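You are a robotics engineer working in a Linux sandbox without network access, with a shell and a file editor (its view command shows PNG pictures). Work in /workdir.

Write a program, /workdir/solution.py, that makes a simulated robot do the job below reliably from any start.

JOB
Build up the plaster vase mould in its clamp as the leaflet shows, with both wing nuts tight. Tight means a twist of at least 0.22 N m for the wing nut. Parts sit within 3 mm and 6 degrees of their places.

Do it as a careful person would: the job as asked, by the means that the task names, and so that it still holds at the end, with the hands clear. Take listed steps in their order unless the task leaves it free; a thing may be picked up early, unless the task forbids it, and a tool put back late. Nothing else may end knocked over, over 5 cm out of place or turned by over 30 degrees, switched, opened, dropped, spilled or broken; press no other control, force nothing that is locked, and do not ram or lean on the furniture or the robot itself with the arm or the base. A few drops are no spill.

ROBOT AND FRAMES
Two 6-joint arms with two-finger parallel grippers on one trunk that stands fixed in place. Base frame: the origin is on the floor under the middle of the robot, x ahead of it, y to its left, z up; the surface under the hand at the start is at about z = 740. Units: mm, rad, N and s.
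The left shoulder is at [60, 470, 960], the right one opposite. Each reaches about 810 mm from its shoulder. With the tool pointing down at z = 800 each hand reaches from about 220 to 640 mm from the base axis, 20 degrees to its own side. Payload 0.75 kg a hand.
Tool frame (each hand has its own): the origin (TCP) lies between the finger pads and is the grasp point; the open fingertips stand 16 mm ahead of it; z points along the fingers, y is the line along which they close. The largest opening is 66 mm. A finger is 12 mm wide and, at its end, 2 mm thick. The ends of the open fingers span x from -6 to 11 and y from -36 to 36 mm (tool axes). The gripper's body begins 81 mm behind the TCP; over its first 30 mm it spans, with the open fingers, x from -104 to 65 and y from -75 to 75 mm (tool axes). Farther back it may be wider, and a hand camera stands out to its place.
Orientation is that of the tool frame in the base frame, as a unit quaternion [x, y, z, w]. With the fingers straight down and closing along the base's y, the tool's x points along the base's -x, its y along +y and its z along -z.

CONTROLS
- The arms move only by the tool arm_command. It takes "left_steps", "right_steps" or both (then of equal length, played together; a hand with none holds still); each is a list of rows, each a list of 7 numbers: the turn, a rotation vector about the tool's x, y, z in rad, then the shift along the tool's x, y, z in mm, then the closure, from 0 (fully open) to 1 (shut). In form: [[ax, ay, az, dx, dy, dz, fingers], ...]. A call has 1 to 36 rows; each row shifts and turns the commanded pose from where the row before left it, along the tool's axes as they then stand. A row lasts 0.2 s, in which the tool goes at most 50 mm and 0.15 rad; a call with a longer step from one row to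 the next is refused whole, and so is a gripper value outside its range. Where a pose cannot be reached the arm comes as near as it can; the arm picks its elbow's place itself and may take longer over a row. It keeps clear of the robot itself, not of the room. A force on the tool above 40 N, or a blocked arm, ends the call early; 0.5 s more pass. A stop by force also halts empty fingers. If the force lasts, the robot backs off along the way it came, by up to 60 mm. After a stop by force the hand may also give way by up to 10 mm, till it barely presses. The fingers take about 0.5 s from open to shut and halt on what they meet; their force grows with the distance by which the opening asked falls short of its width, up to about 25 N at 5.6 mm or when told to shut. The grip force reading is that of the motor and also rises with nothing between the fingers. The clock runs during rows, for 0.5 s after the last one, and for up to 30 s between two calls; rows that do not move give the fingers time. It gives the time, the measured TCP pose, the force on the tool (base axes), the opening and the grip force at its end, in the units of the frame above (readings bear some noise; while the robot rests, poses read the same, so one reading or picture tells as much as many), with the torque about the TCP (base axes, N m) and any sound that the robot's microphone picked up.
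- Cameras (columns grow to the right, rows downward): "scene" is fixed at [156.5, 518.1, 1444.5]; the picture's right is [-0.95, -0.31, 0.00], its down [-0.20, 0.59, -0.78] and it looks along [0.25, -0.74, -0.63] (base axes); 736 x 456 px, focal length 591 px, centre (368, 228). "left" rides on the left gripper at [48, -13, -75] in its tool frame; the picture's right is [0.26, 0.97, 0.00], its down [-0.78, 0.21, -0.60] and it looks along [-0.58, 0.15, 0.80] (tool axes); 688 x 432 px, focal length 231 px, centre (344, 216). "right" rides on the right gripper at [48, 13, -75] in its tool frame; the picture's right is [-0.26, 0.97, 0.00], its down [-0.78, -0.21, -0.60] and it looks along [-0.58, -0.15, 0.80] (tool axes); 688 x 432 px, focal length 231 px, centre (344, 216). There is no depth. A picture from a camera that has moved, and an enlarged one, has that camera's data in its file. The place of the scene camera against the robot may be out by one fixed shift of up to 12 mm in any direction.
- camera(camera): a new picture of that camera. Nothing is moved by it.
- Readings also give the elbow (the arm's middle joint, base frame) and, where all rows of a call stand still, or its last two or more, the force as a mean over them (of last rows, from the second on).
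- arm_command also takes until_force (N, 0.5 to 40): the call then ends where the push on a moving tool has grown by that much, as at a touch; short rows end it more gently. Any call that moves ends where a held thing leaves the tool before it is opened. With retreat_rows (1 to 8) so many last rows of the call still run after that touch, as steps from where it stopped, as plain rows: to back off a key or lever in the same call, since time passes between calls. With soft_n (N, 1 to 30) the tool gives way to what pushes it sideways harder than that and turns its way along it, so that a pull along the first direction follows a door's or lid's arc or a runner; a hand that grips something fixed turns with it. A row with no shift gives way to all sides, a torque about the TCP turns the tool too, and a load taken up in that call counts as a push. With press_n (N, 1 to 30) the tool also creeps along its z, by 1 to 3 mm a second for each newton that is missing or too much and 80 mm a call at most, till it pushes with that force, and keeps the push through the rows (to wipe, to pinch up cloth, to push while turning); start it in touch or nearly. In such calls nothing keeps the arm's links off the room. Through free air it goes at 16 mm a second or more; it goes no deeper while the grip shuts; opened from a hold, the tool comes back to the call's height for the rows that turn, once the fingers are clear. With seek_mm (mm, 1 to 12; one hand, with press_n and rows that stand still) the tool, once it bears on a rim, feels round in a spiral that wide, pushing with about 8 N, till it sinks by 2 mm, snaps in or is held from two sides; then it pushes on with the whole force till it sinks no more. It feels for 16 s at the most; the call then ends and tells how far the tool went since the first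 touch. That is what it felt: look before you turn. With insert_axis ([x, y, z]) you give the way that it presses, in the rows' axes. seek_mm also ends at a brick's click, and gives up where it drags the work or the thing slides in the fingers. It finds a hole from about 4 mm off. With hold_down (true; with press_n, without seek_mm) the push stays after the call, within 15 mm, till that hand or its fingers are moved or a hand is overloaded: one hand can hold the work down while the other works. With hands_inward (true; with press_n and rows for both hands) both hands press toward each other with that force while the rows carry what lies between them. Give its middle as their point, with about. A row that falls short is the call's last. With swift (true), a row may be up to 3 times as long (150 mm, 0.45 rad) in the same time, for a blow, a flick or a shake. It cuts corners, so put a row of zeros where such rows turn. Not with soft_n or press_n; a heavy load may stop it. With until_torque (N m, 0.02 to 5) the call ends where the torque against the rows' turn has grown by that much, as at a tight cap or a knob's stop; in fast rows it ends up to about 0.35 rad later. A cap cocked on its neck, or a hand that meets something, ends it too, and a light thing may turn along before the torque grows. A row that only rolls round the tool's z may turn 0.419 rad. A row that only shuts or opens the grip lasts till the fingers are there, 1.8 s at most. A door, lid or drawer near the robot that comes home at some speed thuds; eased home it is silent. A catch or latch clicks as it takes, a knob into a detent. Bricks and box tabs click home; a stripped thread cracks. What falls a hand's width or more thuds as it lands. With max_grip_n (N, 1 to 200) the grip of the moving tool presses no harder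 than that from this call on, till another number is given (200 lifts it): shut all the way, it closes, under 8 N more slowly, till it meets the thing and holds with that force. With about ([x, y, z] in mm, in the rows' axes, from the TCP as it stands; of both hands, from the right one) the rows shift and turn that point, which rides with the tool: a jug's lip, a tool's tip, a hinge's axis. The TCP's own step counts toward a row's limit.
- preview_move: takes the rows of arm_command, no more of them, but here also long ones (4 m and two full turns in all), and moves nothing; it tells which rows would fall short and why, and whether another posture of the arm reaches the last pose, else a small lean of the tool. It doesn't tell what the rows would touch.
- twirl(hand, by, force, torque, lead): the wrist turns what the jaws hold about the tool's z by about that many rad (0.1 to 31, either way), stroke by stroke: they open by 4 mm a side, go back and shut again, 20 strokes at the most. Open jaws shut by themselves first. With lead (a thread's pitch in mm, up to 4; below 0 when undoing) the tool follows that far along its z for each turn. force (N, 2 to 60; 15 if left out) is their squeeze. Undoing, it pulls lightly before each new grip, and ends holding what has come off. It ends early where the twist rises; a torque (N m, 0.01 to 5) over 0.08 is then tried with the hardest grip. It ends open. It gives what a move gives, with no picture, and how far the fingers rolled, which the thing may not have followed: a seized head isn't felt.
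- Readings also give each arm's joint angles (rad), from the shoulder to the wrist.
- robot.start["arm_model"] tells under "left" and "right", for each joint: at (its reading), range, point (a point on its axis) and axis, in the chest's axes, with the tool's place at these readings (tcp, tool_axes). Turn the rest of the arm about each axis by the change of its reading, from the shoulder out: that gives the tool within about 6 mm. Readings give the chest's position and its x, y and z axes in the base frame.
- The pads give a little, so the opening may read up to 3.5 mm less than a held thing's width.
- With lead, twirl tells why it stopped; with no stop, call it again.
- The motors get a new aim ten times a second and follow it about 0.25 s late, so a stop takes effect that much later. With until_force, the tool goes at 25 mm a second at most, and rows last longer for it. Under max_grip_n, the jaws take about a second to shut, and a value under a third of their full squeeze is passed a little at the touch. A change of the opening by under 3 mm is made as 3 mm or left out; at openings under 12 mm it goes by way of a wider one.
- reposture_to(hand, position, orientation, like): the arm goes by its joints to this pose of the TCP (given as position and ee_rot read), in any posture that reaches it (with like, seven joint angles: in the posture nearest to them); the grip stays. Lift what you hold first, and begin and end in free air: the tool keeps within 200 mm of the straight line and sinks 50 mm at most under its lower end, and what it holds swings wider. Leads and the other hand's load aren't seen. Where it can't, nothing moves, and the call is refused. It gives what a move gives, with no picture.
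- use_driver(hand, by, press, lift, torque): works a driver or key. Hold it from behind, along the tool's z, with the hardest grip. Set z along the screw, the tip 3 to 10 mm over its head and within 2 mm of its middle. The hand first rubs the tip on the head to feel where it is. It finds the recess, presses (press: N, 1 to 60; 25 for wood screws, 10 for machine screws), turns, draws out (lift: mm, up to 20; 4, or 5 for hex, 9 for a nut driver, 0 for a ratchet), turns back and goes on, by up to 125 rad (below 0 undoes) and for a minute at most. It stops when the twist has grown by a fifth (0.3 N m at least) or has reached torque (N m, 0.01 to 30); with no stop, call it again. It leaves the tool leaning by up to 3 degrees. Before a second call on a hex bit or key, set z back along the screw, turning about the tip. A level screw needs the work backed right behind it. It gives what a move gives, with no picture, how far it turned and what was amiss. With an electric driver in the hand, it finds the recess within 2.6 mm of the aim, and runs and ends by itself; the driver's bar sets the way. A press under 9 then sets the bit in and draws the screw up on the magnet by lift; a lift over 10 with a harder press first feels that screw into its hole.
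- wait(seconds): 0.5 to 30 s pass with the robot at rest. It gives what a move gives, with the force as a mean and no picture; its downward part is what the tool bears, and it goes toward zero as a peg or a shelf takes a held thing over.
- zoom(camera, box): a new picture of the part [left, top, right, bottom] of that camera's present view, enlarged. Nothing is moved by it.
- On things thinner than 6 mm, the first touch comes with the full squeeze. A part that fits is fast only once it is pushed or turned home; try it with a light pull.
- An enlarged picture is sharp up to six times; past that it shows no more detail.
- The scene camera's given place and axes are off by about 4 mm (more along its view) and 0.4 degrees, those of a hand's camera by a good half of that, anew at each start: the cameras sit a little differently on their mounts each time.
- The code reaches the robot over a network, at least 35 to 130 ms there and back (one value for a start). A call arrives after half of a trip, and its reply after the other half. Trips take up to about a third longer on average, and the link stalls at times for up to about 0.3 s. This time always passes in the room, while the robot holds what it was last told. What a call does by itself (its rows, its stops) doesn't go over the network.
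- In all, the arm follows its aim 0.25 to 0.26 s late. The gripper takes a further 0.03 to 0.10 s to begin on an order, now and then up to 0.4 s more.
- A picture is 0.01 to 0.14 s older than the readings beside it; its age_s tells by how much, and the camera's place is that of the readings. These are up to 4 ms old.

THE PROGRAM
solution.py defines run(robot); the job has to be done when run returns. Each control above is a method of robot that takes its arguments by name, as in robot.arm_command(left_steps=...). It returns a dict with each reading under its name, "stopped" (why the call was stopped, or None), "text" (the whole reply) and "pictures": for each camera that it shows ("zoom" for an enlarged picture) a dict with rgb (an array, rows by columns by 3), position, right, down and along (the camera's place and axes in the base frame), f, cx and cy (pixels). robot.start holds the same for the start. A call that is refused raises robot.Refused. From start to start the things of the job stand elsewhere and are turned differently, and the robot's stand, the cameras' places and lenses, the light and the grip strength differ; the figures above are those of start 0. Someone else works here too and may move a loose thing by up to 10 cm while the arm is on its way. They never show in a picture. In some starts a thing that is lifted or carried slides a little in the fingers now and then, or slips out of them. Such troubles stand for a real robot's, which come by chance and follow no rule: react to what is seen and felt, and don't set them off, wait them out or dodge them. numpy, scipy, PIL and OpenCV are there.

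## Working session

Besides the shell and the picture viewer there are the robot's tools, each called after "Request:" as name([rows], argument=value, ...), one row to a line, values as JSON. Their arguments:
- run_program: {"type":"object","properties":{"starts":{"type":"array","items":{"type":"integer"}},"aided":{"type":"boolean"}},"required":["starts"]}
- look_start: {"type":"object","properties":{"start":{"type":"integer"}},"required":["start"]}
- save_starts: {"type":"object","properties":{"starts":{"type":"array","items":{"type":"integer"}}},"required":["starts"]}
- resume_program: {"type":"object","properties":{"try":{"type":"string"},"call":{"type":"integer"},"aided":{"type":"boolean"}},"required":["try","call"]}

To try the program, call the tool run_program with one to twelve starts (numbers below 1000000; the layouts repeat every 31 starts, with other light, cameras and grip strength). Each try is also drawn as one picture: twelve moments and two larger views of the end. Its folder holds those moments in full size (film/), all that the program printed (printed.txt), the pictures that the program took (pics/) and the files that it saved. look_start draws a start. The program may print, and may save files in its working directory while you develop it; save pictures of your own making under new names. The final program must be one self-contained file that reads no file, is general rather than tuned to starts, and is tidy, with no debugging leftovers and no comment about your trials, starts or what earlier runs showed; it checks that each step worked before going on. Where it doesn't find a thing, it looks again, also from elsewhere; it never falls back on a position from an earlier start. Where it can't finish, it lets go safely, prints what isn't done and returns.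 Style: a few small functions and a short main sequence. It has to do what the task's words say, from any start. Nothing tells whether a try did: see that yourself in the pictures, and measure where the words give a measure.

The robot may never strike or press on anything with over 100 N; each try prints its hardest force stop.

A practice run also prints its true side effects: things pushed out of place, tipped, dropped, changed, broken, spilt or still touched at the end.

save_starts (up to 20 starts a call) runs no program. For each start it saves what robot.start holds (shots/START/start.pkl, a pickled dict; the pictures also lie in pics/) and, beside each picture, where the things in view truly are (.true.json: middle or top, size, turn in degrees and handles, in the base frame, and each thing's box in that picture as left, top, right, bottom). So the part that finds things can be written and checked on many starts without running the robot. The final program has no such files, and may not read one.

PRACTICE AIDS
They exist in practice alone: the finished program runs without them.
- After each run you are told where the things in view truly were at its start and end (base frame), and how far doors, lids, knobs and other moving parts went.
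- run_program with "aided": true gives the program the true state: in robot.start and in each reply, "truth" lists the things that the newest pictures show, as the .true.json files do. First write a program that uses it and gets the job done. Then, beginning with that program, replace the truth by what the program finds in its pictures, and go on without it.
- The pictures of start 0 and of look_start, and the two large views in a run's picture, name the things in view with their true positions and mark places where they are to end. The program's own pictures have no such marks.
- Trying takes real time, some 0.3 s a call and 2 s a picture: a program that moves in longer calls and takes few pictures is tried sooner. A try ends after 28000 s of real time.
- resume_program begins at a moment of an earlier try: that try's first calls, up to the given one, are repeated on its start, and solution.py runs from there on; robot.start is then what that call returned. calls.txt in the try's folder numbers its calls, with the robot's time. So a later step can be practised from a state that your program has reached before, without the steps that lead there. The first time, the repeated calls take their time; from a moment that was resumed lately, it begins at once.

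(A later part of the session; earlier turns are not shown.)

```bash
cd /workdir; cat src/s1_geom.py src/s2_shapes.py src/s3_arm.py
```

```text
"""Builds the plaster vase mould in its clamp and tightens both wing nuts.

Every part has a small edge model. The hand cameras fit these models, and one
filter keeps both the parts' poses and each arm's true kinematics up to date.
Units: mm and rad. Poses are 4 x 4 matrices, or stacks of them.
"""
import collections
import contextlib
import functools
import itertools

import cv2
import numpy as np
from numpy.linalg import inv, norm
from scipy.spatial import ConvexHull
from scipy.spatial.transform import Rotation

TABLE = 740.0
OPEN = 66.0
TIPS, FINGER_END = np.array([3.0, 0, 12]), np.array([0, 0, 16.44])
ROD_X, ROD_TOP = 82.0, 162.0
FARTHEST_BACK = 16.0
SNUG, FIRM, TIGHT = .25, .34, .4
X, Y, Z = 0, 1, 2
PI = np.pi
DEG = PI / 180


class Trouble(Exception):
    """A step did not work."""


class Slid(Trouble):
    """The held thing has moved in the fingers, so that its way has to be planned anew."""


class NoWay(Trouble):
    """No chain of grasps brings a thing to its place."""


# ------------------------------------------------------------------ poses

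def shift(x=0.0, y=0.0, z=0.0):
    p = np.stack(np.broadcast_arrays(x, y, z), -1)
    T = np.tile(np.eye(4), p.shape[:-1] + (1, 1))
    T[..., :3, 3] = p
    return T


def turn(axis, angle):
    T = np.tile(np.eye(4), np.shape(angle) + (1, 1))
    i, j = (axis + 1) % 3, (axis + 2) % 3
    T[..., i, i] = T[..., j, j] = np.cos(angle)
    T[..., j, i] = np.sin(angle)
    T[..., i, j] = -T[..., j, i]
    return T


def pose(v):
    """Pose from a shift and a rotation vector."""
    v = np.array(v, float)
    T = shift(v[..., 0], v[..., 1], v[..., 2])
    T[..., :3, :3] = Rotation.from_rotvec(v[..., 3:]).as_matrix()
    return T


def vector(T):
    """Shift and rotation vector of a pose."""
    return np.concatenate([T[..., :3, 3], Rotation.from_matrix(T[..., :3, :3]).as_rotvec()], -1)


def nudge(T, v):
    """T shifted, and turned about its own origin, along the outer axes."""
    D = pose(v)
    out = D @ T
    out[..., :3, 3] = T[..., :3, 3] + D[..., :3, 3]
    return out


def apply(T, points):
    return points @ np.swapaxes(T[..., :3, :3], -1, -2) + T[..., None, :3, 3]


def line(A, B, step=5.0):
    """Poses along the straight way from A to B, without A."""
    v = np.r_[B[:3, 3] - A[:3, 3], vector(B @ inv(A))[3:]]
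    n = int(max(norm(v[:3]), 150 * norm(v[3:])) / step) + 1
    return nudge(A, np.arange(1, n + 1)[:, None] / n * v)


def heading(T):
    return np.arctan2(T[..., 1, 0], T[..., 0, 0])


def wrap(angle, period=2 * PI):
    return (angle + period / 2) % period - period / 2


# ----------------------------------------------------------------- shapes

def rect(x0, x1, y0, y1, z):
    return np.array([[x0, y0, z], [x1, y0, z], [x1, y1, z], [x0, y1, z]], float)


def box(a, b, z):
    return rect(-a, a, -b, b, z)


def ring(r, z, x=0, y=0, n=24):
    a = np.arange(n) * 2 * PI / n
    return np.c_[x + r * np.cos(a), y + r * np.sin(a), np.full(n, z)]


def sample(a, b, step):
    """Points along the segments from a to b, and the segment that each lies on."""
    counts = np.maximum(1, np.round(norm(b - a, axis=1) / step)).astype(int)
    i = np.repeat(np.arange(len(a)), counts)
    t = np.concatenate([(np.arange(c) + .5) / c for c in counts])
    return a[i] + t[:, None] * (b - a)[i], i


class Shape:
    """Edges for the cameras to match, and convex solids that hide and obstruct."""

    def __init__(self, colour=None, top=np.inf):
        self.colour, self.top = colour, top
        self.edges, self.solids, self.corners, self.wires = [], [], [], []

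    def outline(self, points, facing=(0, 0, 1), closed=True):
        """Edges drawn on a face."""
        points = np.array(points, float)
        pairs = list(zip(points, np.roll(points, -1, 0)))
        self.edges += [(a, b, facing, facing, True) for a, b in (pairs if closed else pairs[:-1])]

    def block(self, low, high, edges="", solid=True, hole=False):
        """The solid between two rings. edges names its Low, High and Side edges that show;
        a small letter stands for those that show only in outline."""
        low, high = np.array(low), np.array(high)
        middle = (low.mean(0) + high.mean(0)) / 2
        sides = np.cross(np.roll(low, -1, 0) - low, high - low)
        sides *= np.sign(((low - middle) * sides).sum(1))[:, None] * (-1 if hole else 1)
        up = np.tile(high.mean(0) - middle, (len(low), 1))
        kinds = {"l": (low, np.roll(low, -1, 0), sides, -up), "h": (high, np.roll(high, -1, 0), sides, up),
                 "s": (low, high, sides, np.roll(sides, 1, 0))}
        for letter in edges:
            self.edges += [(*edge, letter.isupper()) for edge in zip(*kinds[letter.lower()])]
        if solid and not hole:
            corners = np.vstack([low, high])
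            planes = np.unique(ConvexHull(corners).equations.round(4), axis=0)
            self.solids.append((planes, corners.min(0), corners.max(0)))
            self.corners.append(corners)
            self.wires += [sample(a, b, 7)[0] for a, b, _, _ in kinds.values()] + [corners]

    def done(self, step=2.0):
        self.wire = np.vstack(self.wires)
        self.low, self.high = self.wire.min(0), self.wire.max(0)
        self.middle = (self.low + self.high) / 2
        self.radius = norm(self.wire - self.middle, axis=1).max()
        if self.edges:
            a, b, one, other, sharp = (np.array(column) for column in zip(*self.edges))
            points, i = sample(a, b, step)
            mixed = np.argsort(np.arange(len(i)) * .618034 % 1)
            i, self.points, self.step = i[mixed], points[mixed], step
            self.edge, self.along = i, ((b - a) / norm(b - a, axis=1)[:, None])[i]
            self.faces, self.sharp = np.array([one[i], other[i]], float), sharp[i]
        return self

    def lowest(self, T):
        """How far the shape is above the table at poses T."""
        return (T[..., 2, :3] @ np.vstack(self.corners).T).min(-1) + T[..., 2, 3] - TABLE

    def facing(self, eye, which=slice(None)):
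        """Which edge points are turned towards an eye, or each of several."""
        one, other = (eye @ F.T > (F * self.points[which]).sum(1) for F in self.faces[:, which])
        return (one != other) | (one & self.sharp[which])

    def hides(self, points, eye, grow=-.15):
        hidden = np.zeros(len(points), bool)
        for planes, _, _ in self.solids:
            a, b = (p @ planes[:, :3].T + planes[:, 3] - grow for p in (points, eye))
            t = a / np.where(a == b, 1e-9, a - b)
            enter = np.where(a > 0, np.where(b > 0, 2, t), 0).max(1)
            hidden |= enter < np.where((a <= 0) & (b > 0), t, 1).min(1)
        return hidden

    def gaps(self, points, limit):
        """For each row of points, about its least distance from the solids, if under limit."""
        gaps = np.full(len(points), float(limit))
        rows, columns = np.nonzero(((points > self.low - limit) & (points < self.high + limit)).all(-1))
        points = points[rows, columns]
        for planes, low, high in self.solids:
            near = ((points > low - limit) & (points < high + limit)).all(-1)
            np.minimum.at(gaps, rows[near], (points[near] @ planes[:, :3].T + planes[:, 3]).max(1))
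        return gaps


def clamp_shape():
    s = Shape("wood", top=18)
    s.block(box(104.6, 61.7, 0), box(104.6, 61.7, 17), "LHS")
    s.block(box(66.9, 50.9, 17), box(66.9, 50.9, 25.2), "LHS")
    s.outline(box(59, 42.8, 25.2))
    for x in (-ROD_X, ROD_X):
        s.block(ring(3.8, 24, x, n=12), ring(3.8, 131.4, x, n=12), "s")
        s.block(ring(3.7, 139, x, n=12), ring(3.7, ROD_TOP - 1.5, x, n=12), "hs")
        for z in (17, 131.4):
            s.block(ring(7.4, z, x, n=6), ring(7.4, z + 6.6, x, n=6), "LHs")
        for y in (-49.1, 49.1):
            s.outline(ring(3.8, 18.3, 92.2 * np.sign(x), y, 12))
    return s.done()


def foot_shape():
    s = Shape("plaster", top=18)
    s.block(box(56.2, 40.2, 0), box(56.2, 40.2, 17.2), "LS")
    s.block(ring(18, 17.2), ring(18, 26.8), "LHs")
    for side in (-1, 1):
        s.block(*(rect(side * x, side * 56.2, -40.2, 40.2, z) for x, z in ((44.4, 17.2), (46.3, 24.4))), "HS")
        s.outline([[-44.4, side * 40.2, 17.2], [44.4, side * 40.2, 17.2]], closed=False)
    return s.done()


def half_shape():
    s = Shape("plaster")
    levels = [(44, 40, 0), (44, 40, 44.6), (41.1, 37.2, 44.6), (41.1, 37.2, 61.5), (39.2, 35.2, 80)]
    for low, high, edges in ((0, 1, "LS"), (2, 3, "S"), (3, 4, "S")):
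        s.block(*(rect(-x, x, 0, y, z) for x, y, z in (levels[low], levels[high])), edges, solid=low == 0)
    for side in (-1, 1):
        s.block(rect(side * 15, side * 40.5, 0, 36.6, 44), rect(side * 15, side * 39.2, 0, 35.2, 80))
    s.block(rect(-15, 15, 15, 36.6, 44), rect(-15, 15, 15, 35.2, 80))
    s.outline(rect(-44, 44, 0, 40, 44.6)[[1, 2, 3, 0]], closed=False)
    s.outline([*rect(-39.2, 39.2, 0, 35.2, 80)[[1, 2, 3, 0]], [-36.5, 0, 80], [-32.5, 4, 80], [-28.5, 0, 80],
               *ring(15, 78.3)[12::-1], [28.8, 0, 80], [32.5, -3.7, 80], [36.2, 0, 80]])
    s.outline([[32.5, -3.7, 0], [32.5, -3.7, 80]], (0, -1, 0), closed=False)
    return s.done()


def band_shape():
    s = Shape("blue")
    s.block(box(45.4, 41.5, .3), box(45.4, 41.5, 15.5), "lhs", solid=False)
    s.block(box(42.5, 38.4, .3), box(41.8, 38, 15.5), "lh", hole=True)
    for side in (-1, 1):
        for wall in ((-45.4, 45.4, side * 38.4, side * 41.5), (side * 42.5, side * 45.4, -41.5, 41.5)):
            s.block(rect(*wall, .3), rect(*wall, 15.5))
        s.block(*(rect(-6.6, 6.6, 1, 15, side * y)[:, [0, 2, 1]] for y in (40, 60.5)), "hs")
    return s.done()


def collar_shape():
    s = Shape("plaster")
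    s.block(ring(27.05, 7.3, n=36), ring(27.05, 28.7, n=36), "LHs")
    s.block(ring(14.5, 0), ring(14.5, 7.3), "ls")
    s.outline(ring(18.8, 28.7))
    return s.done()


def bar_shape():
    s = Shape("wood")
    s.block(box(100, 23, 0), box(100, 23, 13.7), "LHS")
    for r, x in ((4.6, -ROD_X), (13.7, 0), (4.6, ROD_X)):
        s.outline(ring(r, 13.7, x))
        s.outline(ring(r, 0, x), (0, 0, -1))
    return s.done()


def nut_shape():
    s = Shape("brass")
    s.block(ring(8.45, 0), ring(8.45, 11), "lhs")
    s.outline(ring(4.3, 11, n=12))
    s.outline(ring(4.3, 0, n=12), (0, 0, -1))
    wing = (7.5, 3), (17.3, 8.3), (19.1, 18.1), (17.6, 20.6), (12.3, 20.3), (7.25, 11.6)
    for side in (-1, 1):
        s.block(*([[side * x, y, z] for x, z in wing] for y in (-1.8, 1.8)), "lhs")
    return s.done(1.0)


@functools.lru_cache(64)
def finger_shape(opening):
    """The fingers in their tool frame."""
    s = Shape()
    levels = [(-1.7, 8, 0, 1.8, 16.44), (-16.1, 16.1, 4, 19.9, -24), (-23.5, 19, 4.5, 25, -36),
              (-29, 28, 5.5, 26.5, -46), (-29, 28, 5.5, 26.5, -56), (-20, 20, 3, 26.5, -76)]
    for side in (-1, 1):
        rings = [rect(x0, x1, side * (opening / 2 + y0), side * (opening / 2 + y1), z) for x0, x1, y0, y1, z in levels]
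        for k in range(len(rings) - 1):
            s.block(rings[k], rings[k + 1], "" if k else "ls")
    return s.done(1.0)


def body_shape():
    """The gripper's body, its camera and the wrist in the tool frame, with a margin."""
    s = Shape()
    for x0, x1, y, z0, z1 in ((-28, 33, 79, -77, -105), (-48, 48, 45, -97, -245),
                              (-110, -45, 27, -93, -155), (40, 71, 33, -65, -112)):
        s.block(rect(x0, x1, -y, y, z0), rect(x0, x1, -y, y, z1))
    return s.done()


def leaflet_shape():
    s = Shape()
    s.block(rect(0, 250, -210, 210, 0), rect(152, 250, -210, 210, 265))
    s.outline([[3, -210, 2], [3, 210, 2], [156, 210, 265], [156, -210, 265]], (-2, 0, 1))
    s.wires = s.corners
    return s.done()


def fence_shape():
    """Room kept free round the work, measured from the clamp along the base's axes: the second leaflet,
    the other tools on the left and the slab roller on the right."""
    s = Shape()
    s.block(rect(260, 400, 165, 600, 0), rect(165, 400, 165, 600, 275))
    for *ground, height in ((-175, 260, 316, 600, 35), (38, 72, 363, 397, 189),
                            (39, 74, -700, -266, 102), (60, 400, -700, -360, 140)):
        s.block(rect(*ground, 0), rect(*ground, height))
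    s.wires = s.corners
    return s.done()


# ------------------------------------------------------------------- arms

class Arm:
    """One arm: its kinematics, what is known of their errors, and its motion."""

    SPREAD = np.r_[[.05] * 6, [.05] * 4, [4] * 3, [.008] * 3, 1.8, 1.8, 4, [.005] * 3, [1] * 3, [.004] * 3]
    ZERO, FLEX, BASE, MOUNT, DRIFT = slice(0, 6), slice(6, 10), slice(10, 16), slice(16, 22), slice(22, 28)
    SAG, PLAY = np.array([0, -.008, 0, 0, 0, 0]), np.array([.003, .019, .005, .004, .004, .003])

    def __init__(self, robot, side):
        self.robot, self.side, self.sign, self.view = robot, side, 1 if side == "left" else -1, None
        start, model = robot.start, robot.start["arm_model"][side]
        shoulder, elbow, wrist = np.array(model["point"])[[1, 3, 5]]
        self.base = shift(*(shoulder + start["chest position"]))
        self.links = norm(elbow - shoulder), norm(wrist - elbow), norm(model["tcp"] - wrist)
        self.error = np.zeros(len(self.SPREAD))
        self.read(start)
        joints = [0, 1, 3, 4, 5, 6]
        zero = (self.q - np.array(start[side + "_joint angles"])[joints]) * [0, 1, 1, 0, 0, 0]
        self.low, self.high = np.array(model["range"])[joints].T + zero + [[.07], [-.07]]
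        self.low[[2, 4]] = .3, .3
        self.aim, self.closure, self.held, self.grasp = self.q.copy(), 0.0, None, None
        self.sag, self.way = self.SAG, np.zeros(6)
        self.lens = inv(self.forward(self.q)) @ camera_pose(start["pictures"][side])

    def frames(self, q):
        """Frames of the shoulder, elbow, forearm, wrist and tool at joint angles q."""
        q = np.moveaxis(q, -1, 0)
        shoulder = self.base @ turn(Z, q[0]) @ turn(Y, q[1])
        elbow = shoulder @ shift(z=self.links[0]) @ turn(Y, q[2])
        forearm = elbow @ shift(z=self.links[1]) @ turn(Z, q[3])
        wrist = forearm @ turn(Y, q[4])
        return shoulder, elbow, forearm, wrist, wrist @ turn(Z, q[5]) @ shift(z=self.links[2])

    def forward(self, q):
        return self.frames(q)[-1]

    def inverse(self, T):
        a, b, hand = self.links
        x, y, z = np.moveaxis(T[..., :3, 3] - hand * T[..., :3, 2] - self.base[:3, 3], -1, 0)
        bend = np.arccos(np.clip((x * x + y * y + z * z - a * a - b * b) / (2 * a * b), -1, 1))
        pan = np.arctan2(y, x)
        lift = np.arctan2(np.hypot(x, y), z) - np.arctan2(b * np.sin(bend), a + b * np.cos(bend))
        W = turn(Y, -lift - bend) @ turn(Z, -pan) @ T
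        return np.stack([pan, lift, bend, np.arctan2(W[..., 1, 2], W[..., 0, 2]),
                         np.arccos(np.clip(W[..., 2, 2], -1, 1)), np.arctan2(W[..., 2, 1], -W[..., 2, 0])], -1)

    def slack(self, q, error):
        """How far the joints truly stand from their readings: wrong zeros and bending under weight."""
        frames = self.frames(q)
        weight = frames[-1][..., :3, 3] - 120 * frames[-1][..., :3, 2]
        lever = [(np.cross(weight - F[..., :3, 3], [0, 0, -1]) * F[..., :3, axis]).sum(-1)
                 for F, axis in zip(frames, (Y, Y, Z, Y))]
        out = error[..., self.ZERO] + 0 * q
        out[..., 1:5] += error[..., self.FLEX] * np.stack(lever, -1) / 500
        return out

    def footing(self, error):
        return self.base @ pose(error[..., self.BASE]) @ inv(self.base)

    def tool(self, q=None, error=None):
        """True pose of the tool at readings q."""
        q, error = self.q if q is None else q, self.error if error is None else error
        return self.footing(error) @ self.forward(q + self.slack(q, error)) @ pose(error[..., self.DRIFT])

    def joints(self, T):
        """Readings at which the tool truly stands at T, and whether the arm can go there."""
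        true = self.inverse(inv(self.footing(self.error)) @ T @ inv(pose(self.error[self.DRIFT])))
        q = true - self.slack(true - self.slack(true, self.error), self.error)
        return q, ((q > self.low) & (q < self.high)).all(-1) & (true[..., 2] > .1)

    def read(self, reply):
        T = shift(*reply[self.side + "_position"])
        T[:3, :3] = Rotation.from_quat(reply[self.side + "_ee_rot"]).as_matrix()
        self.reply, self.q = reply, self.inverse(T)
        self.width, self.twist = reply[self.side + "_gripper_width"], -T[:3, 2] @ reply[self.side + "_ft_torque"]

    def rows(self, aim):
        """Rows that take the joints' aim to a new one; short ones while the elbow is nearly straight."""
        stride = np.interp(min(aim[2], self.aim[2]), [.45, .75], [10, 45])
        limit = .4 if np.allclose(aim[:5], self.aim[:5], atol=1e-9) else .14
        for count in itertools.count(2):
            T = self.forward(np.linspace(self.aim, aim, count))
            steps = vector(inv(T[:-1]) @ T[1:]).round(7)
            if norm(steps[:, :3], axis=1).max() < stride and norm(steps[:, 3:], axis=1).max() < limit:
                self.aim = np.array(aim)
                return [[*v[3:], *v[:3], self.closure] for v in steps.tolist()]

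    def send(self, aims, **options):
        """Plays joint aims as rows. Returns why it was stopped, or None."""
        rows = [row for aim in aims for row in self.rows(aim)]
        for i in range(0, len(rows), 36):
            self.read(self.robot.arm_command(**{self.side + "_steps": rows[i:i + 36]}, **options))
            if self.reply["stopped"]:
                self.aim = self.q.copy()
                return self.reply["stopped"]
        return None

    def lag(self):
        """How far the joints rest from their aim, beyond their friction."""
        return self.aim - self.q - self.PLAY * self.way

    def settle(self, share):
        """Learns the sag in free air. Too large a lag means that the robot has changed the aim itself."""
        self.sag = self.sag + share * (self.lag() - self.sag)
        if (abs(self.lag() - self.SAG) > [.02, .045, .03, .025, .025, .025]).any():
            self.aim, self.sag = self.aim - self.lag() + self.SAG, self.SAG

    def follow(self, path, touching=False, **options):
        """Drives the joints along a path, aiming past it by their friction and sag."""
        aims = []
        for step, q in zip(np.diff([self.q, *path], axis=0), path):
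            self.way = np.clip(self.way + step / .002, -1, 1)
            aims.append(q + self.sag + self.PLAY * self.way)
        stopped = self.send([*aims, aims[-1]], **options)
        if stopped and not options:
            raise Trouble(f"the {self.side} arm was stopped: {stopped}")
        if not stopped and not touching:
            self.settle(.6)
        return stopped

    def move(self, *poses, step=8.0, **options):
        """Goes straight from pose to pose."""
        poses = [self.tool(), *poses]
        path, possible = self.joints(np.concatenate([line(A, B, step) for A, B in zip(poses, poses[1:])]))
        if abs(np.diff([self.q, *path], axis=0)).max() > 1 or not np.isfinite(path).all():
            raise Trouble(f"the {self.side} arm cannot go straight there")
        return self.follow(np.clip(path, self.low - [.03, .03, .03, .03, .1, .03], self.high + .03), **options)

    def offset(self, T, point, q=None):
        """The shift of a point of the tool, and the turn, that would bring the tool to T."""
        now = self.tool(q)
        return np.concatenate([(apply(T, point[None]) - apply(now, point[None]))[..., 0, :],
                               vector(T @ inv(now))[..., 3:]], -1)

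    def trim(self, T, point, within, tries=8):
        """Corrects the pose until each part of its offset lies within the given bounds.
        The joints move by jerks, so the finer ones do most of it."""
        jerk = np.array([.003, .006, .013, .006, .009, .005])
        for _ in range(tries):
            miss = self.offset(T, point) / within
            if abs(miss).max() < 1 or abs(self.lag() - self.sag).max() > .035:
                break
            J = (miss - self.offset(T, point, self.q + 1e-4 * np.eye(6)) / within).T / 1e-4
            choices = []
            for used in itertools.product((0, 1), repeat=6):
                K = J * used
                step = np.linalg.solve(K.T @ K + 200 * np.eye(6), K.T @ miss)
                left = ((miss - K @ step) ** 2).sum() + ((K * jerk) ** 2).sum() / 12 + 200 * step @ step
                choices.append((left, used, step))
            step = min(choices[1:])[2]
            step *= min(1, .04 / abs(step).max())
            way = np.where(abs(step) > 1e-6, np.sign(step), self.way)
            aim = self.aim + step + self.PLAY * (way - self.way)
            self.way = way
            if self.send([aim, aim]):
                raise Trouble(f"the {self.side} arm was stopped: {self.reply['stopped']}")
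        return abs(self.offset(T, point) / within).max() < 1

    def raised(self, q, up):
        """Joints q with the hand raised by the shoulder alone, which moves it without sideways jerks."""
        return q - np.multiply.outer(up, np.eye(6)[1]) / norm((self.forward(q) - self.base)[:2, 3])

    def sink(self, depth):
        """Lowers the hand by the shoulder alone, till it has gone that deep or bears lightly on something."""
        floor = self.tool()[2, 3] - depth
        self.follow(self.raised(self.q, -np.linspace(0, depth, int(abs(depth) / 2) + 2)[1:]), touching=True)
        for _ in range(2):
            if self.tool()[2, 3] > floor + 1.5:
                self.send(self.raised(self.aim, [-1.5, -3, -3]))

    def roll(self, by, **options):
        """Turns the last joint alone, slowly. Returns why it was stopped, or None."""
        turns = np.linspace(0, by, int(abs(by) / .13) + 2)[1:]
        self.way[5] = np.sign(by)
        return self.send(self.aim + np.outer([*turns, by], np.eye(6)[5]), **options)

    def grip(self, opening, force=200):
        self.closure = float(np.clip(1 - opening / OPEN, 0, 1))
        self.send([self.aim] * 3, max_grip_n=force)


def camera_pose(picture):
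    T = shift(*picture["position"])
    T[:3, :3] = Rotation.from_matrix(np.transpose([picture[k] for k in ("right", "down", "along")])).as_matrix()
    return T
```

```bash
cd /workdir; cat src/s4_vision.py src/s5_world.py src/s6_search.py
```

```text
# ----------------------------------------------------------------- vision

class View:
    """One picture, prepared for matching edges."""

    def __init__(self, picture):
        self.f, self.centre = picture["f"], np.array([picture["cx"], picture["cy"]]) - .5
        self.rgb = cv2.GaussianBlur(np.asarray(picture["rgb"], np.float32), (0, 0), .7) + 4
        self.image = 16 * np.sqrt(self.rgb)
        self.size = np.array(self.rgb.shape[1::-1])
        smooth = cv2.GaussianBlur(self.image, (0, 0), .8).clip(0, 255).astype(np.uint8)
        gx, gy = (cv2.Sobel(smooth, cv2.CV_32F, *d) for d in ((1, 0), (0, 1)))
        slope = np.arctan2(2 * (gx * gy).sum(2), (gx * gx - gy * gy).sum(2)) / 2 + PI / 2
        edge = cv2.Canny(smooth, 16, 28, L2gradient=True) > 0
        self.distance = np.array([cv2.distanceTransform(
            np.uint8(~(edge & (abs(wrap(slope - k * PI / 8, PI)) < .3))), cv2.DIST_L2, 3) for k in range(8)])

    def project(self, points):
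        return self.f * points[..., :2] / np.maximum(points[..., 2:], 1) + self.centre

    def inside(self, pixels):
        return ((pixels > 3) & (pixels < self.size - 4)).all(-1)

    def index(self, pixels):
        return tuple(np.moveaxis(np.clip(pixels + .5, 0, self.size - 1).astype(int), -1, 0)[::-1])

    def trace(self, shape, M, which):
        """Pixels of some edge points of a shape at camera poses M, and the edges' directions there."""
        pixels = self.project(apply(M, shape.points[which]))
        return pixels, self.project(apply(M, shape.points[which] + shape.along[which])) - pixels

    def closeness(self, shape, M, which, blur):
        """For each pose and edge point: from 0 to 1, how near an edge of the same direction lies."""
        pixels, along = self.trace(shape, M, which)
        slope = np.round(np.arctan2(along[..., 1], along[..., 0]) * 8 / PI).astype(int) % 8
        return self.inside(pixels) / (1 + (self.distance[(slope, *self.index(pixels))] / blur) ** 2)

    def match(self, shape, M, which, reach):
        """For each edge point: how many pixels off the nearest clear edge lies, how clear it is,
        and how that offset changes as the shape moves."""
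        pixels, along = self.trace(shape, M, which)
        spacing = norm(along, axis=1) + 1e-9
        along /= spacing[:, None]
        normal = along[:, ::-1] * [1, -1]
        k = np.arange(-reach - 1.5, reach + 1.6, .5)
        across = pixels[:, None] + k[:, None] * normal[:, None]
        profile = sum(cv2.remap(self.image, np.float32(across + s * along[:, None]), None, cv2.INTER_LINEAR,
                                borderMode=cv2.BORDER_REPLICATE) for s in (-1.5, 0, 1.5)) / 3
        step = norm(profile[:, 2:] - profile[:, :-2], axis=2) / 3 ** .5
        before, here, after, k = step[:, :-2], step[:, 1:-1], step[:, 2:], k[2:-2]
        merit = (here >= after) * (here > before) * (here > 2) * np.sqrt(np.minimum(here, 25))
        merit = merit * np.exp(-.5 * (k / (.6 * reach)) ** 2)
        best = np.arange(len(pixels)), merit.argmax(1)
        a, b, c = before[best], here[best], after[best]
        offset = k[best[1]] + .5 * np.clip(.5 * (a - c) / np.minimum(a - 2 * b + c, -1e-6), -1, 1)
        weight = (merit[best] > 0) * np.sqrt(np.minimum(b, 12) / 12) * np.minimum(1, spacing * shape.step / 4)
        P = apply(M, shape.points[which])
        pull = np.c_[normal, -(normal * P[:, :2]).sum(1) / P[:, 2]] * self.f / P[:, 2:] @ M[:3, :3]
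        return offset, weight, np.c_[pull, np.cross(shape.points[which], pull)]


def visible(view, shape, M, blockers):
    """Edge points of a shape that the picture shows. blockers are (shape, camera pose, margin)."""
    points = apply(M, shape.points)
    which = np.flatnonzero(shape.facing(inv(M)[:3, 3]) & (points[:, 2] > 20) & view.inside(view.project(points)))
    for other, N, margin in [(shape, M, -.15), *blockers]:
        back = inv(N)
        which = which[~other.hides(apply(back, points[which]), back[:3, 3], margin)]
    return which


def climb(view, shape, M, root, which):
    """Coarse search among the poses M @ pose(root @ u), with u of unit spread. Returns the best u."""
    random, best = np.random.default_rng(0), np.zeros((1, 6))
    pixels = view.trace(shape, M @ pose(np.vstack([np.zeros(6), root.T])), which[:60])[0]
    spread = np.sqrt(((pixels[1:] - pixels[0]) ** 2).sum((0, 2)).mean())
    width = 1.0
    while spread * width > 1.5:
        count = int(np.clip(150 * spread * width, 300, 4000))
        u = np.vstack([best, best[random.integers(len(best), size=count)] + width * random.normal(size=(count, 6))])
        score = view.closeness(shape, M @ pose(u @ root.T), which[:120], 1 + spread * width / 5).mean(1)
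        best = u[np.argsort(.004 * (u * u).sum(1) - score)[:12]]
        width /= 2
    return best[0]


def normal_equations(offset, weight, J, edge):
    """Least squares for matched edge points, of which those on one edge share part of their error."""
    A, shared = np.c_[J, offset], weight * (np.unique(edge)[:, None] == edge)
    N = A.T * weight @ A - (shared @ A).T / (shared.sum(1) + .25 ** -2) @ (shared @ A)
    return N[:6, :6], N[:6, 6]


Fit = collections.namedtuple("Fit", "H b support evidence")


def fit(view, shape, M, covariance, blockers, first_blockers):
    """Fits a shape, thought to lie at camera pose M. Gives the information matrix and vector for its
    offset from M and the share of its edges found; or None if it is out of sight."""
    which = visible(view, shape, M, first_blockers)
    if len(which) < 25:
        return None
    root = np.linalg.cholesky(covariance + 1e-12 * np.eye(6))
    u = climb(view, shape, M, root, which)
    for reach in (4, 3, 2.5, 2, 2):
        found = M @ pose(root @ u)
        if reach in (4, 2.5):
            which = visible(view, shape, found, blockers)
            if len(which) < 25:
                return None
        offset, weight, J = view.match(shape, found, which, reach)
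        support = np.mean((weight > 0) & (abs(offset) < 1.2))
        weight = weight / (1 + (offset / (.35 * reach)) ** 2) ** 2 / .5 ** 2
        H, b = normal_equations(offset, weight, J, shape.edge[which])
        b = b + H @ root @ u
        u = np.linalg.solve(root.T @ H @ root + np.eye(6), root.T @ b)
    trust = inv(np.eye(6) + H * np.repeat([.15, .0015], 3) ** 2)
    return Fit(trust @ H, trust @ b, support, (support - .5) * len(which))


# ------------------------------------------------------------------ world

LYING = shift(z=8.45) @ turn(X, PI / 2)
NUT_RESTS = [LYING, np.eye(4), LYING @ turn(Z, .36), LYING @ turn(Z, -.36),
             shift(y=-11) @ turn(X, .6) @ shift(y=11) @ LYING]


class Thing:
    """A part. Its pose is in the base frame, or in its holder's tool frame; None while it is lost.
    rests are the ways it can lie on the table; until it is disturbed it lies in the first."""

    def __init__(self, name, shape, rests=(np.eye(4),)):
        self.name, self.shape, self.rests = name, shape, rests
        self.pose = self.holder = self.slot = self.seat = None
        self.support, self.relays, self.misses, self.placed, self.disturbed = 0.0, 0, 0, False, False

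    def on_table(self, spread):
        """Spread of its pose where it lies loose."""
        rolls = self.disturbed and len(self.rests) > 1
        return [spread, spread, .6, 2, 2, spread + 12, 12] if rolls else [spread, spread, .2, .2, .2, spread]


class World:
    """What is known of the arms and the things, with one covariance for all of it."""

    def __init__(self, robot):
        self.robot = robot
        self.arms = [Arm(robot, side) for side in ("right", "left")]
        self.clamp, self.foot = Thing("clamp", clamp_shape()), Thing("foot piece", foot_shape())
        self.halves = [Thing("mould half", half_shape()) for _ in range(2)]
        self.band, self.collar = Thing("band", band_shape()), Thing("collar", collar_shape())
        self.bar = Thing("bar", bar_shape())
        self.nuts = [Thing("wing nut", nut_shape(), NUT_RESTS) for _ in range(2)]
        self.things = [self.clamp, self.bar, self.band, self.foot, *self.halves, self.collar, *self.nuts]
        self.fingers = Thing("fingers", None)
        start = 0
        for item in [*self.arms, *self.things, self.fingers]:
            item.slot = np.arange(start, start + (len(Arm.SPREAD) if item in self.arms else 6))
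            start += len(item.slot)
        self.covariance = np.diag(np.r_[Arm.SPREAD, Arm.SPREAD, np.zeros(start - 2 * len(Arm.SPREAD))] ** 2)
        self.leaflet = shift(125, -55)
        self.last = {arm: arm.tool() for arm in self.arms}

    def put(self, thing, T, spread, holder=None):
        """Takes a thing to be at T, give or take spread: mm along and degrees about the outer axes,
        and perhaps degrees about its own z."""
        thing.pose, thing.holder = T, holder
        self.covariance[thing.slot, :] = self.covariance[:, thing.slot] = 0
        self.loosen(thing, spread)

    def loosen(self, thing, spread, axis=None):
        """Allows for a thing having moved; one that is held turns about the fingertips. axis stands in for its z."""
        axis = thing.pose[:3, 2] if axis is None else axis
        axes = np.vstack([np.diag(np.repeat([1, DEG], 3)), np.r_[0, 0, 0, axis] * DEG])
        root = np.array(spread)[:, None] * axes[:len(spread)]
        if thing.holder:
            root[3:, :3] = np.cross(root[3:, 3:], thing.pose[:3, 3] - TIPS)
        self.covariance[np.ix_(thing.slot, thing.slot)] += root.T @ root

    def jostle(self, by):
        """Allows for the things in the clamp having been pushed about by some mm; the foot piece hardly gives."""
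        for thing in self.things:
            if thing.placed and thing.pose is not None:
                self.loosen(thing, min(by, .6 if thing is self.foot else by) * np.array([1, 1, .15, .15, .15, .6]))

    def where(self, thing):
        return thing.holder.tool() @ thing.pose if thing.holder else thing.pose

    def camera(self, arm):
        return arm.tool() @ arm.lens @ pose(arm.error[Arm.MOUNT])

    def other(self, arm):
        return self.arms[arm is self.arms[0]]

    def relative(self, arm, thing):
        """A thing's pose before an arm's camera, and how it changes with the filter's state."""
        slots = np.r_[self.arms[0].slot, self.arms[1].slot, thing.slot]
        steps = 1e-5 * np.eye(len(slots) + 1, len(slots), -1)
        error = {a: a.error + steps[:, a.slot] for a in self.arms}
        T = nudge(thing.pose, steps[:, -6:])
        if thing.holder:
            T = thing.holder.tool(error=error[thing.holder]) @ T
        M = inv(arm.tool(error=error[arm]) @ arm.lens @ pose(error[arm][:, Arm.MOUNT])) @ T
        G = np.zeros((6, len(self.covariance)))
        G[:, slots] = vector(inv(M[0]) @ M[1:]).T / 1e-5
        return M[0], G

    def blockers(self, arm, but=None):
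        back = inv(self.camera(arm))
        margin = 2.5 if but is self.foot else .5
        found = [(t.shape, back @ self.where(t), margin) for t in self.things if t.pose is not None and t is not but]
        hands = [a for a in self.arms if (a.held or a is arm) and not (but is self.fingers and a is but.holder)]
        return [(finger_shape(a.width), back @ a.tool(), 1.5) for a in hands] + found

    def compare(self, arm, thing, anew=False):
        """Fits one thing in an arm's last picture; None if it is out of sight. anew also tries it
        as if nothing but the fingers hid it, for it may lie elsewhere than thought."""
        M, G = self.relative(arm, thing)
        blockers = self.blockers(arm, thing)
        fits = [fit(arm.view, thing.shape, M, G @ self.covariance @ G.T, blockers, first)
                for first in (blockers, blockers[:1])[:1 + anew]]
        return max(filter(None, fits), key=lambda found: found.evidence, default=None), G

    def measure(self, arm, thing, anew=False):
        """Learns from a thing in an arm's last picture. Returns whether it is there; None if it is out of sight."""
        found, G = self.compare(arm, thing, anew)
        thing.support = found.support if found else 0.0
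        if thing.support > .5:
            self.learn(G, found.H, found.b)
        return found and found.support > .5

    def choose(self, arm, thing, guesses):
        """Takes that one of some (pose, spread, bonus) which an arm's last picture bears out best.
        Returns whether the thing is clearly there."""
        def merit(guess):
            self.put(thing, *guess[:2], thing.holder)
            found = self.compare(arm, thing)[0]
            return guess[2] - np.log(1.05 - found.support) if found else -np.inf

        self.put(thing, *max(guesses, key=merit)[:2], thing.holder)
        self.measure(arm, thing)
        return thing.support > .6

    def learn(self, G, H, b):
        P = self.covariance
        gain = P @ G.T @ inv(np.eye(6) + H @ G @ P @ G.T)
        P = P - gain @ H @ G @ P
        self.covariance, change = (P + P.T) / 2, gain @ b
        for other in self.arms:
            other.error += change[other.slot]
        for other in self.things:
            if other.pose is not None:
                other.pose = nudge(other.pose, change[other.slot])

    def moved(self, arm):
        """Lets the local part of an arm's error fade with the way since its last picture."""
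        v = vector(inv(self.last[arm]) @ arm.tool())
        keep, slot = np.exp(-.05 - (norm(v[:3]) + 150 * norm(v[3:])) / 200), arm.slot[Arm.DRIFT]
        arm.error[Arm.DRIFT] *= keep
        self.covariance[slot, :] *= keep
        self.covariance[:, slot] *= keep
        self.covariance[slot, slot] += (1 - keep ** 2) * Arm.SPREAD[Arm.DRIFT] ** 2
        self.last[arm] = arm.tool()

    def doubt(self, arm):
        """Allows for an arm standing farther from its place than usual."""
        slot = arm.slot[Arm.DRIFT]
        self.covariance[slot, slot] += (3 * Arm.SPREAD[Arm.DRIFT]) ** 2

    def see(self, arm, anew=None):
        """Measures all that should be in an arm's last picture, nearest first. Returns which things were there."""
        other, eye = self.other(arm), self.camera(arm)
        if other.held:
            self.doubt(other)
        for hand in [arm] * (not arm.held) + [other] * bool(other.held):
            self.fingers.shape = finger_shape(hand.width)
            self.put(self.fingers, np.eye(4), [.1, .1, .1, .05, .05, .05], hand)
            self.measure(arm, self.fingers)
        covered = self.foot if all(half.placed for half in self.halves) else None
        known = [t for t in self.things if t.pose is not None and t is not covered]
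        known.sort(key=lambda t: norm((self.where(t) - eye)[:3, 3]))
        return {thing: self.measure(arm, thing, thing is anew) for thing in known}


# ----------------------------------------------------------------- search

class Shot:
    """A picture with its camera's pose, split by colour for searching."""

    def __init__(self, world, arm, zone):
        view = self.view = arm.view
        self.back = inv(world.camera(arm))
        self.anchor = None if world.clamp.pose is None else self.back @ world.clamp.pose
        self.open = ~self.cover(finger_shape(arm.width), self.back @ arm.tool())
        table = view.project(apply(self.back, lattice(zone, 10, TABLE)))
        table = view.index(table[view.inside(table) & self.open[view.index(table)]])
        level = np.median(view.rgb[table], 0) if len(table[0]) else view.rgb.mean((0, 1))
        r, g, b = np.moveaxis(np.log(view.rgb / level), 2, 0)
        warm, green = r - b, g - (r + b) / 2
        self.colours = {"blue": warm < -.5, "wood": (abs(warm - .62) < .33) & (green < .13),
                        "brass": (warm > .5) & (green > .14), "plaster": (r + g + b > .6) & (abs(warm) < .22)}

    def cover(self, shape, M):
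        mask = silhouette([self.view.project(apply(M, corners)) for corners in shape.corners], self.view.size[::-1])
        return cv2.dilate(mask, np.ones((5, 5))) > 0

    def focus(self, world, colour):
        """Prepares a search for a colour, leaving out the known things that have it."""
        if self.anchor is not None:
            self.back = self.anchor @ inv(world.clamp.pose)
        self.free = self.open.copy()
        for thing in world.things:
            if thing.shape.colour == colour and thing.pose is not None and not thing.holder:
                self.free &= ~self.cover(thing.shape, self.back @ thing.pose)
        self.mask = self.colours[colour] & self.free
        self.near = cv2.dilate(np.uint8(self.mask), np.ones((7, 7))) > 0

    def votes(self, shape, T, count, blur):
        """For each pose: how many of some edge points find an edge of the right colour, and how many could."""
        M, which = self.back @ T, slice(count)
        eyes = -np.einsum("kji,kj->ki", M[:, :3, :3], M[:, :3, 3])
        pixels = self.view.project(apply(M, shape.points[which]))
        index = self.view.index(pixels)
        shown = shape.facing(eyes, which) & self.view.inside(pixels) & self.free[index]
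        found = self.view.closeness(shape, M, which, blur) * (.4 + .6 * self.near[index])
        return np.array([(found * shown).sum(1), shown.sum(1)])


def silhouette(solids, size):
    mask = np.zeros(size, np.uint8)
    for pixels in solids:
        cv2.fillConvexPoly(mask, cv2.convexHull(np.int32(pixels.clip(-9999, 9999).round())), 1)
    return mask


def lattice(zone, step, z):
    (x0, y0), (x1, y1) = zone
    x, y = np.mgrid[x0:x1:step, y0:y1:step]
    return np.c_[x.ravel(), y.ravel(), np.full(x.size, z)]


def likely_places(shape, rest, shots, zone):
    """Poses on the table at which the pictures show a patch of a thing's colour and outline."""
    centre, step = apply(rest, shape.middle[None])[0], np.clip(shape.radius / 10, 3, 7)
    points = lattice(zone, step, TABLE + min(apply(rest, shape.wire)[:, 2].max(), shape.top))
    coloured, shown = np.zeros((2, len(points)))
    for shot in shots:
        pixels = shot.view.project(apply(shot.back, points))
        inside, index = shot.view.inside(pixels), shot.view.index(pixels)
        coloured, shown = coloured + (inside & shot.mask[index]), shown + (inside & shot.free[index])
    share = (coloured / (shown + .3)).reshape(len(np.unique(points[:, 0])), -1)
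    yaws = np.linspace(0, 2 * PI, int(max(24, shape.radius / 1.8)), endpoint=False)
    turned, n = turn(Z, yaws) @ shift(*-centre[:2]) @ rest, int(1.3 * shape.radius / step)
    stamps = [silhouette([apply(T, c)[:, 1::-1] / step + n for c in shape.corners], (2 * n + 1,) * 2) for T in turned]
    match = np.array([cv2.filter2D(share, -1, s - s.mean(), borderType=cv2.BORDER_CONSTANT) for s in stamps])
    yaw, place = np.divmod(np.argsort(-match, None)[:6000], len(points))
    return shift(*points[place, :2].T, TABLE) @ turned[yaw]


def mishaps(world, thing):
    """How a thing that has fallen may lie: leaning on something or on top of it, a half also on its end."""
    tipped = [turn(axis, angle) for axis in (X, Y) for angle in (-.17, .17)]
    T = np.array(tipped + [turn(Y, PI / 2), turn(Y, -PI / 2)] * (thing in world.halves)) @ thing.rests[0]
    return [*shift(z=-thing.shape.lowest(shift(z=TABLE) @ T)) @ T, shift(z=15) @ thing.rests[0]]


def search(world, thing, shots, zone, fallen=False):
    """The pose on the table that explains the pictures best, and its score from 0 to 1."""
    shape, random = thing.shape, np.random.default_rng(0)
    for shot in shots:
        shot.focus(world, shape.colour)

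    def best(T, count, blur, keep):
        found, shown = sum(shot.votes(shape, T, count, blur) for shot in shots)
        score = found / (shown + .06 * count)
        return T[np.argsort(-score)[:keep]], score.max()

    rests = mishaps(world, thing) if fallen else thing.rests[:None if thing.disturbed else 1]
    T = np.concatenate([best(likely_places(shape, rest, shots, zone), 60, 3, 150)[0] for rest in rests])
    spread = np.array([1, 1, .6 * fallen, fallen, fallen, 1]) * np.repeat([1, 1.5 / shape.radius], 3)
    rounds = np.repeat([(60, 3, 150, 3), (100, 2, 40, 1.5), (200, 1.5, 10, .8)], 1 + 2 * fallen, 0)
    for count, blur, keep, step in rounds:
        T = best(T, int(count), blur, int(keep))[0]
        T = np.concatenate([T, nudge(np.repeat(T, 16, 0), random.normal(size=(16 * len(T), 6)) * step * spread)])
    T, score = best(T, 400, 1.2, 1)
    return T[0], score
```

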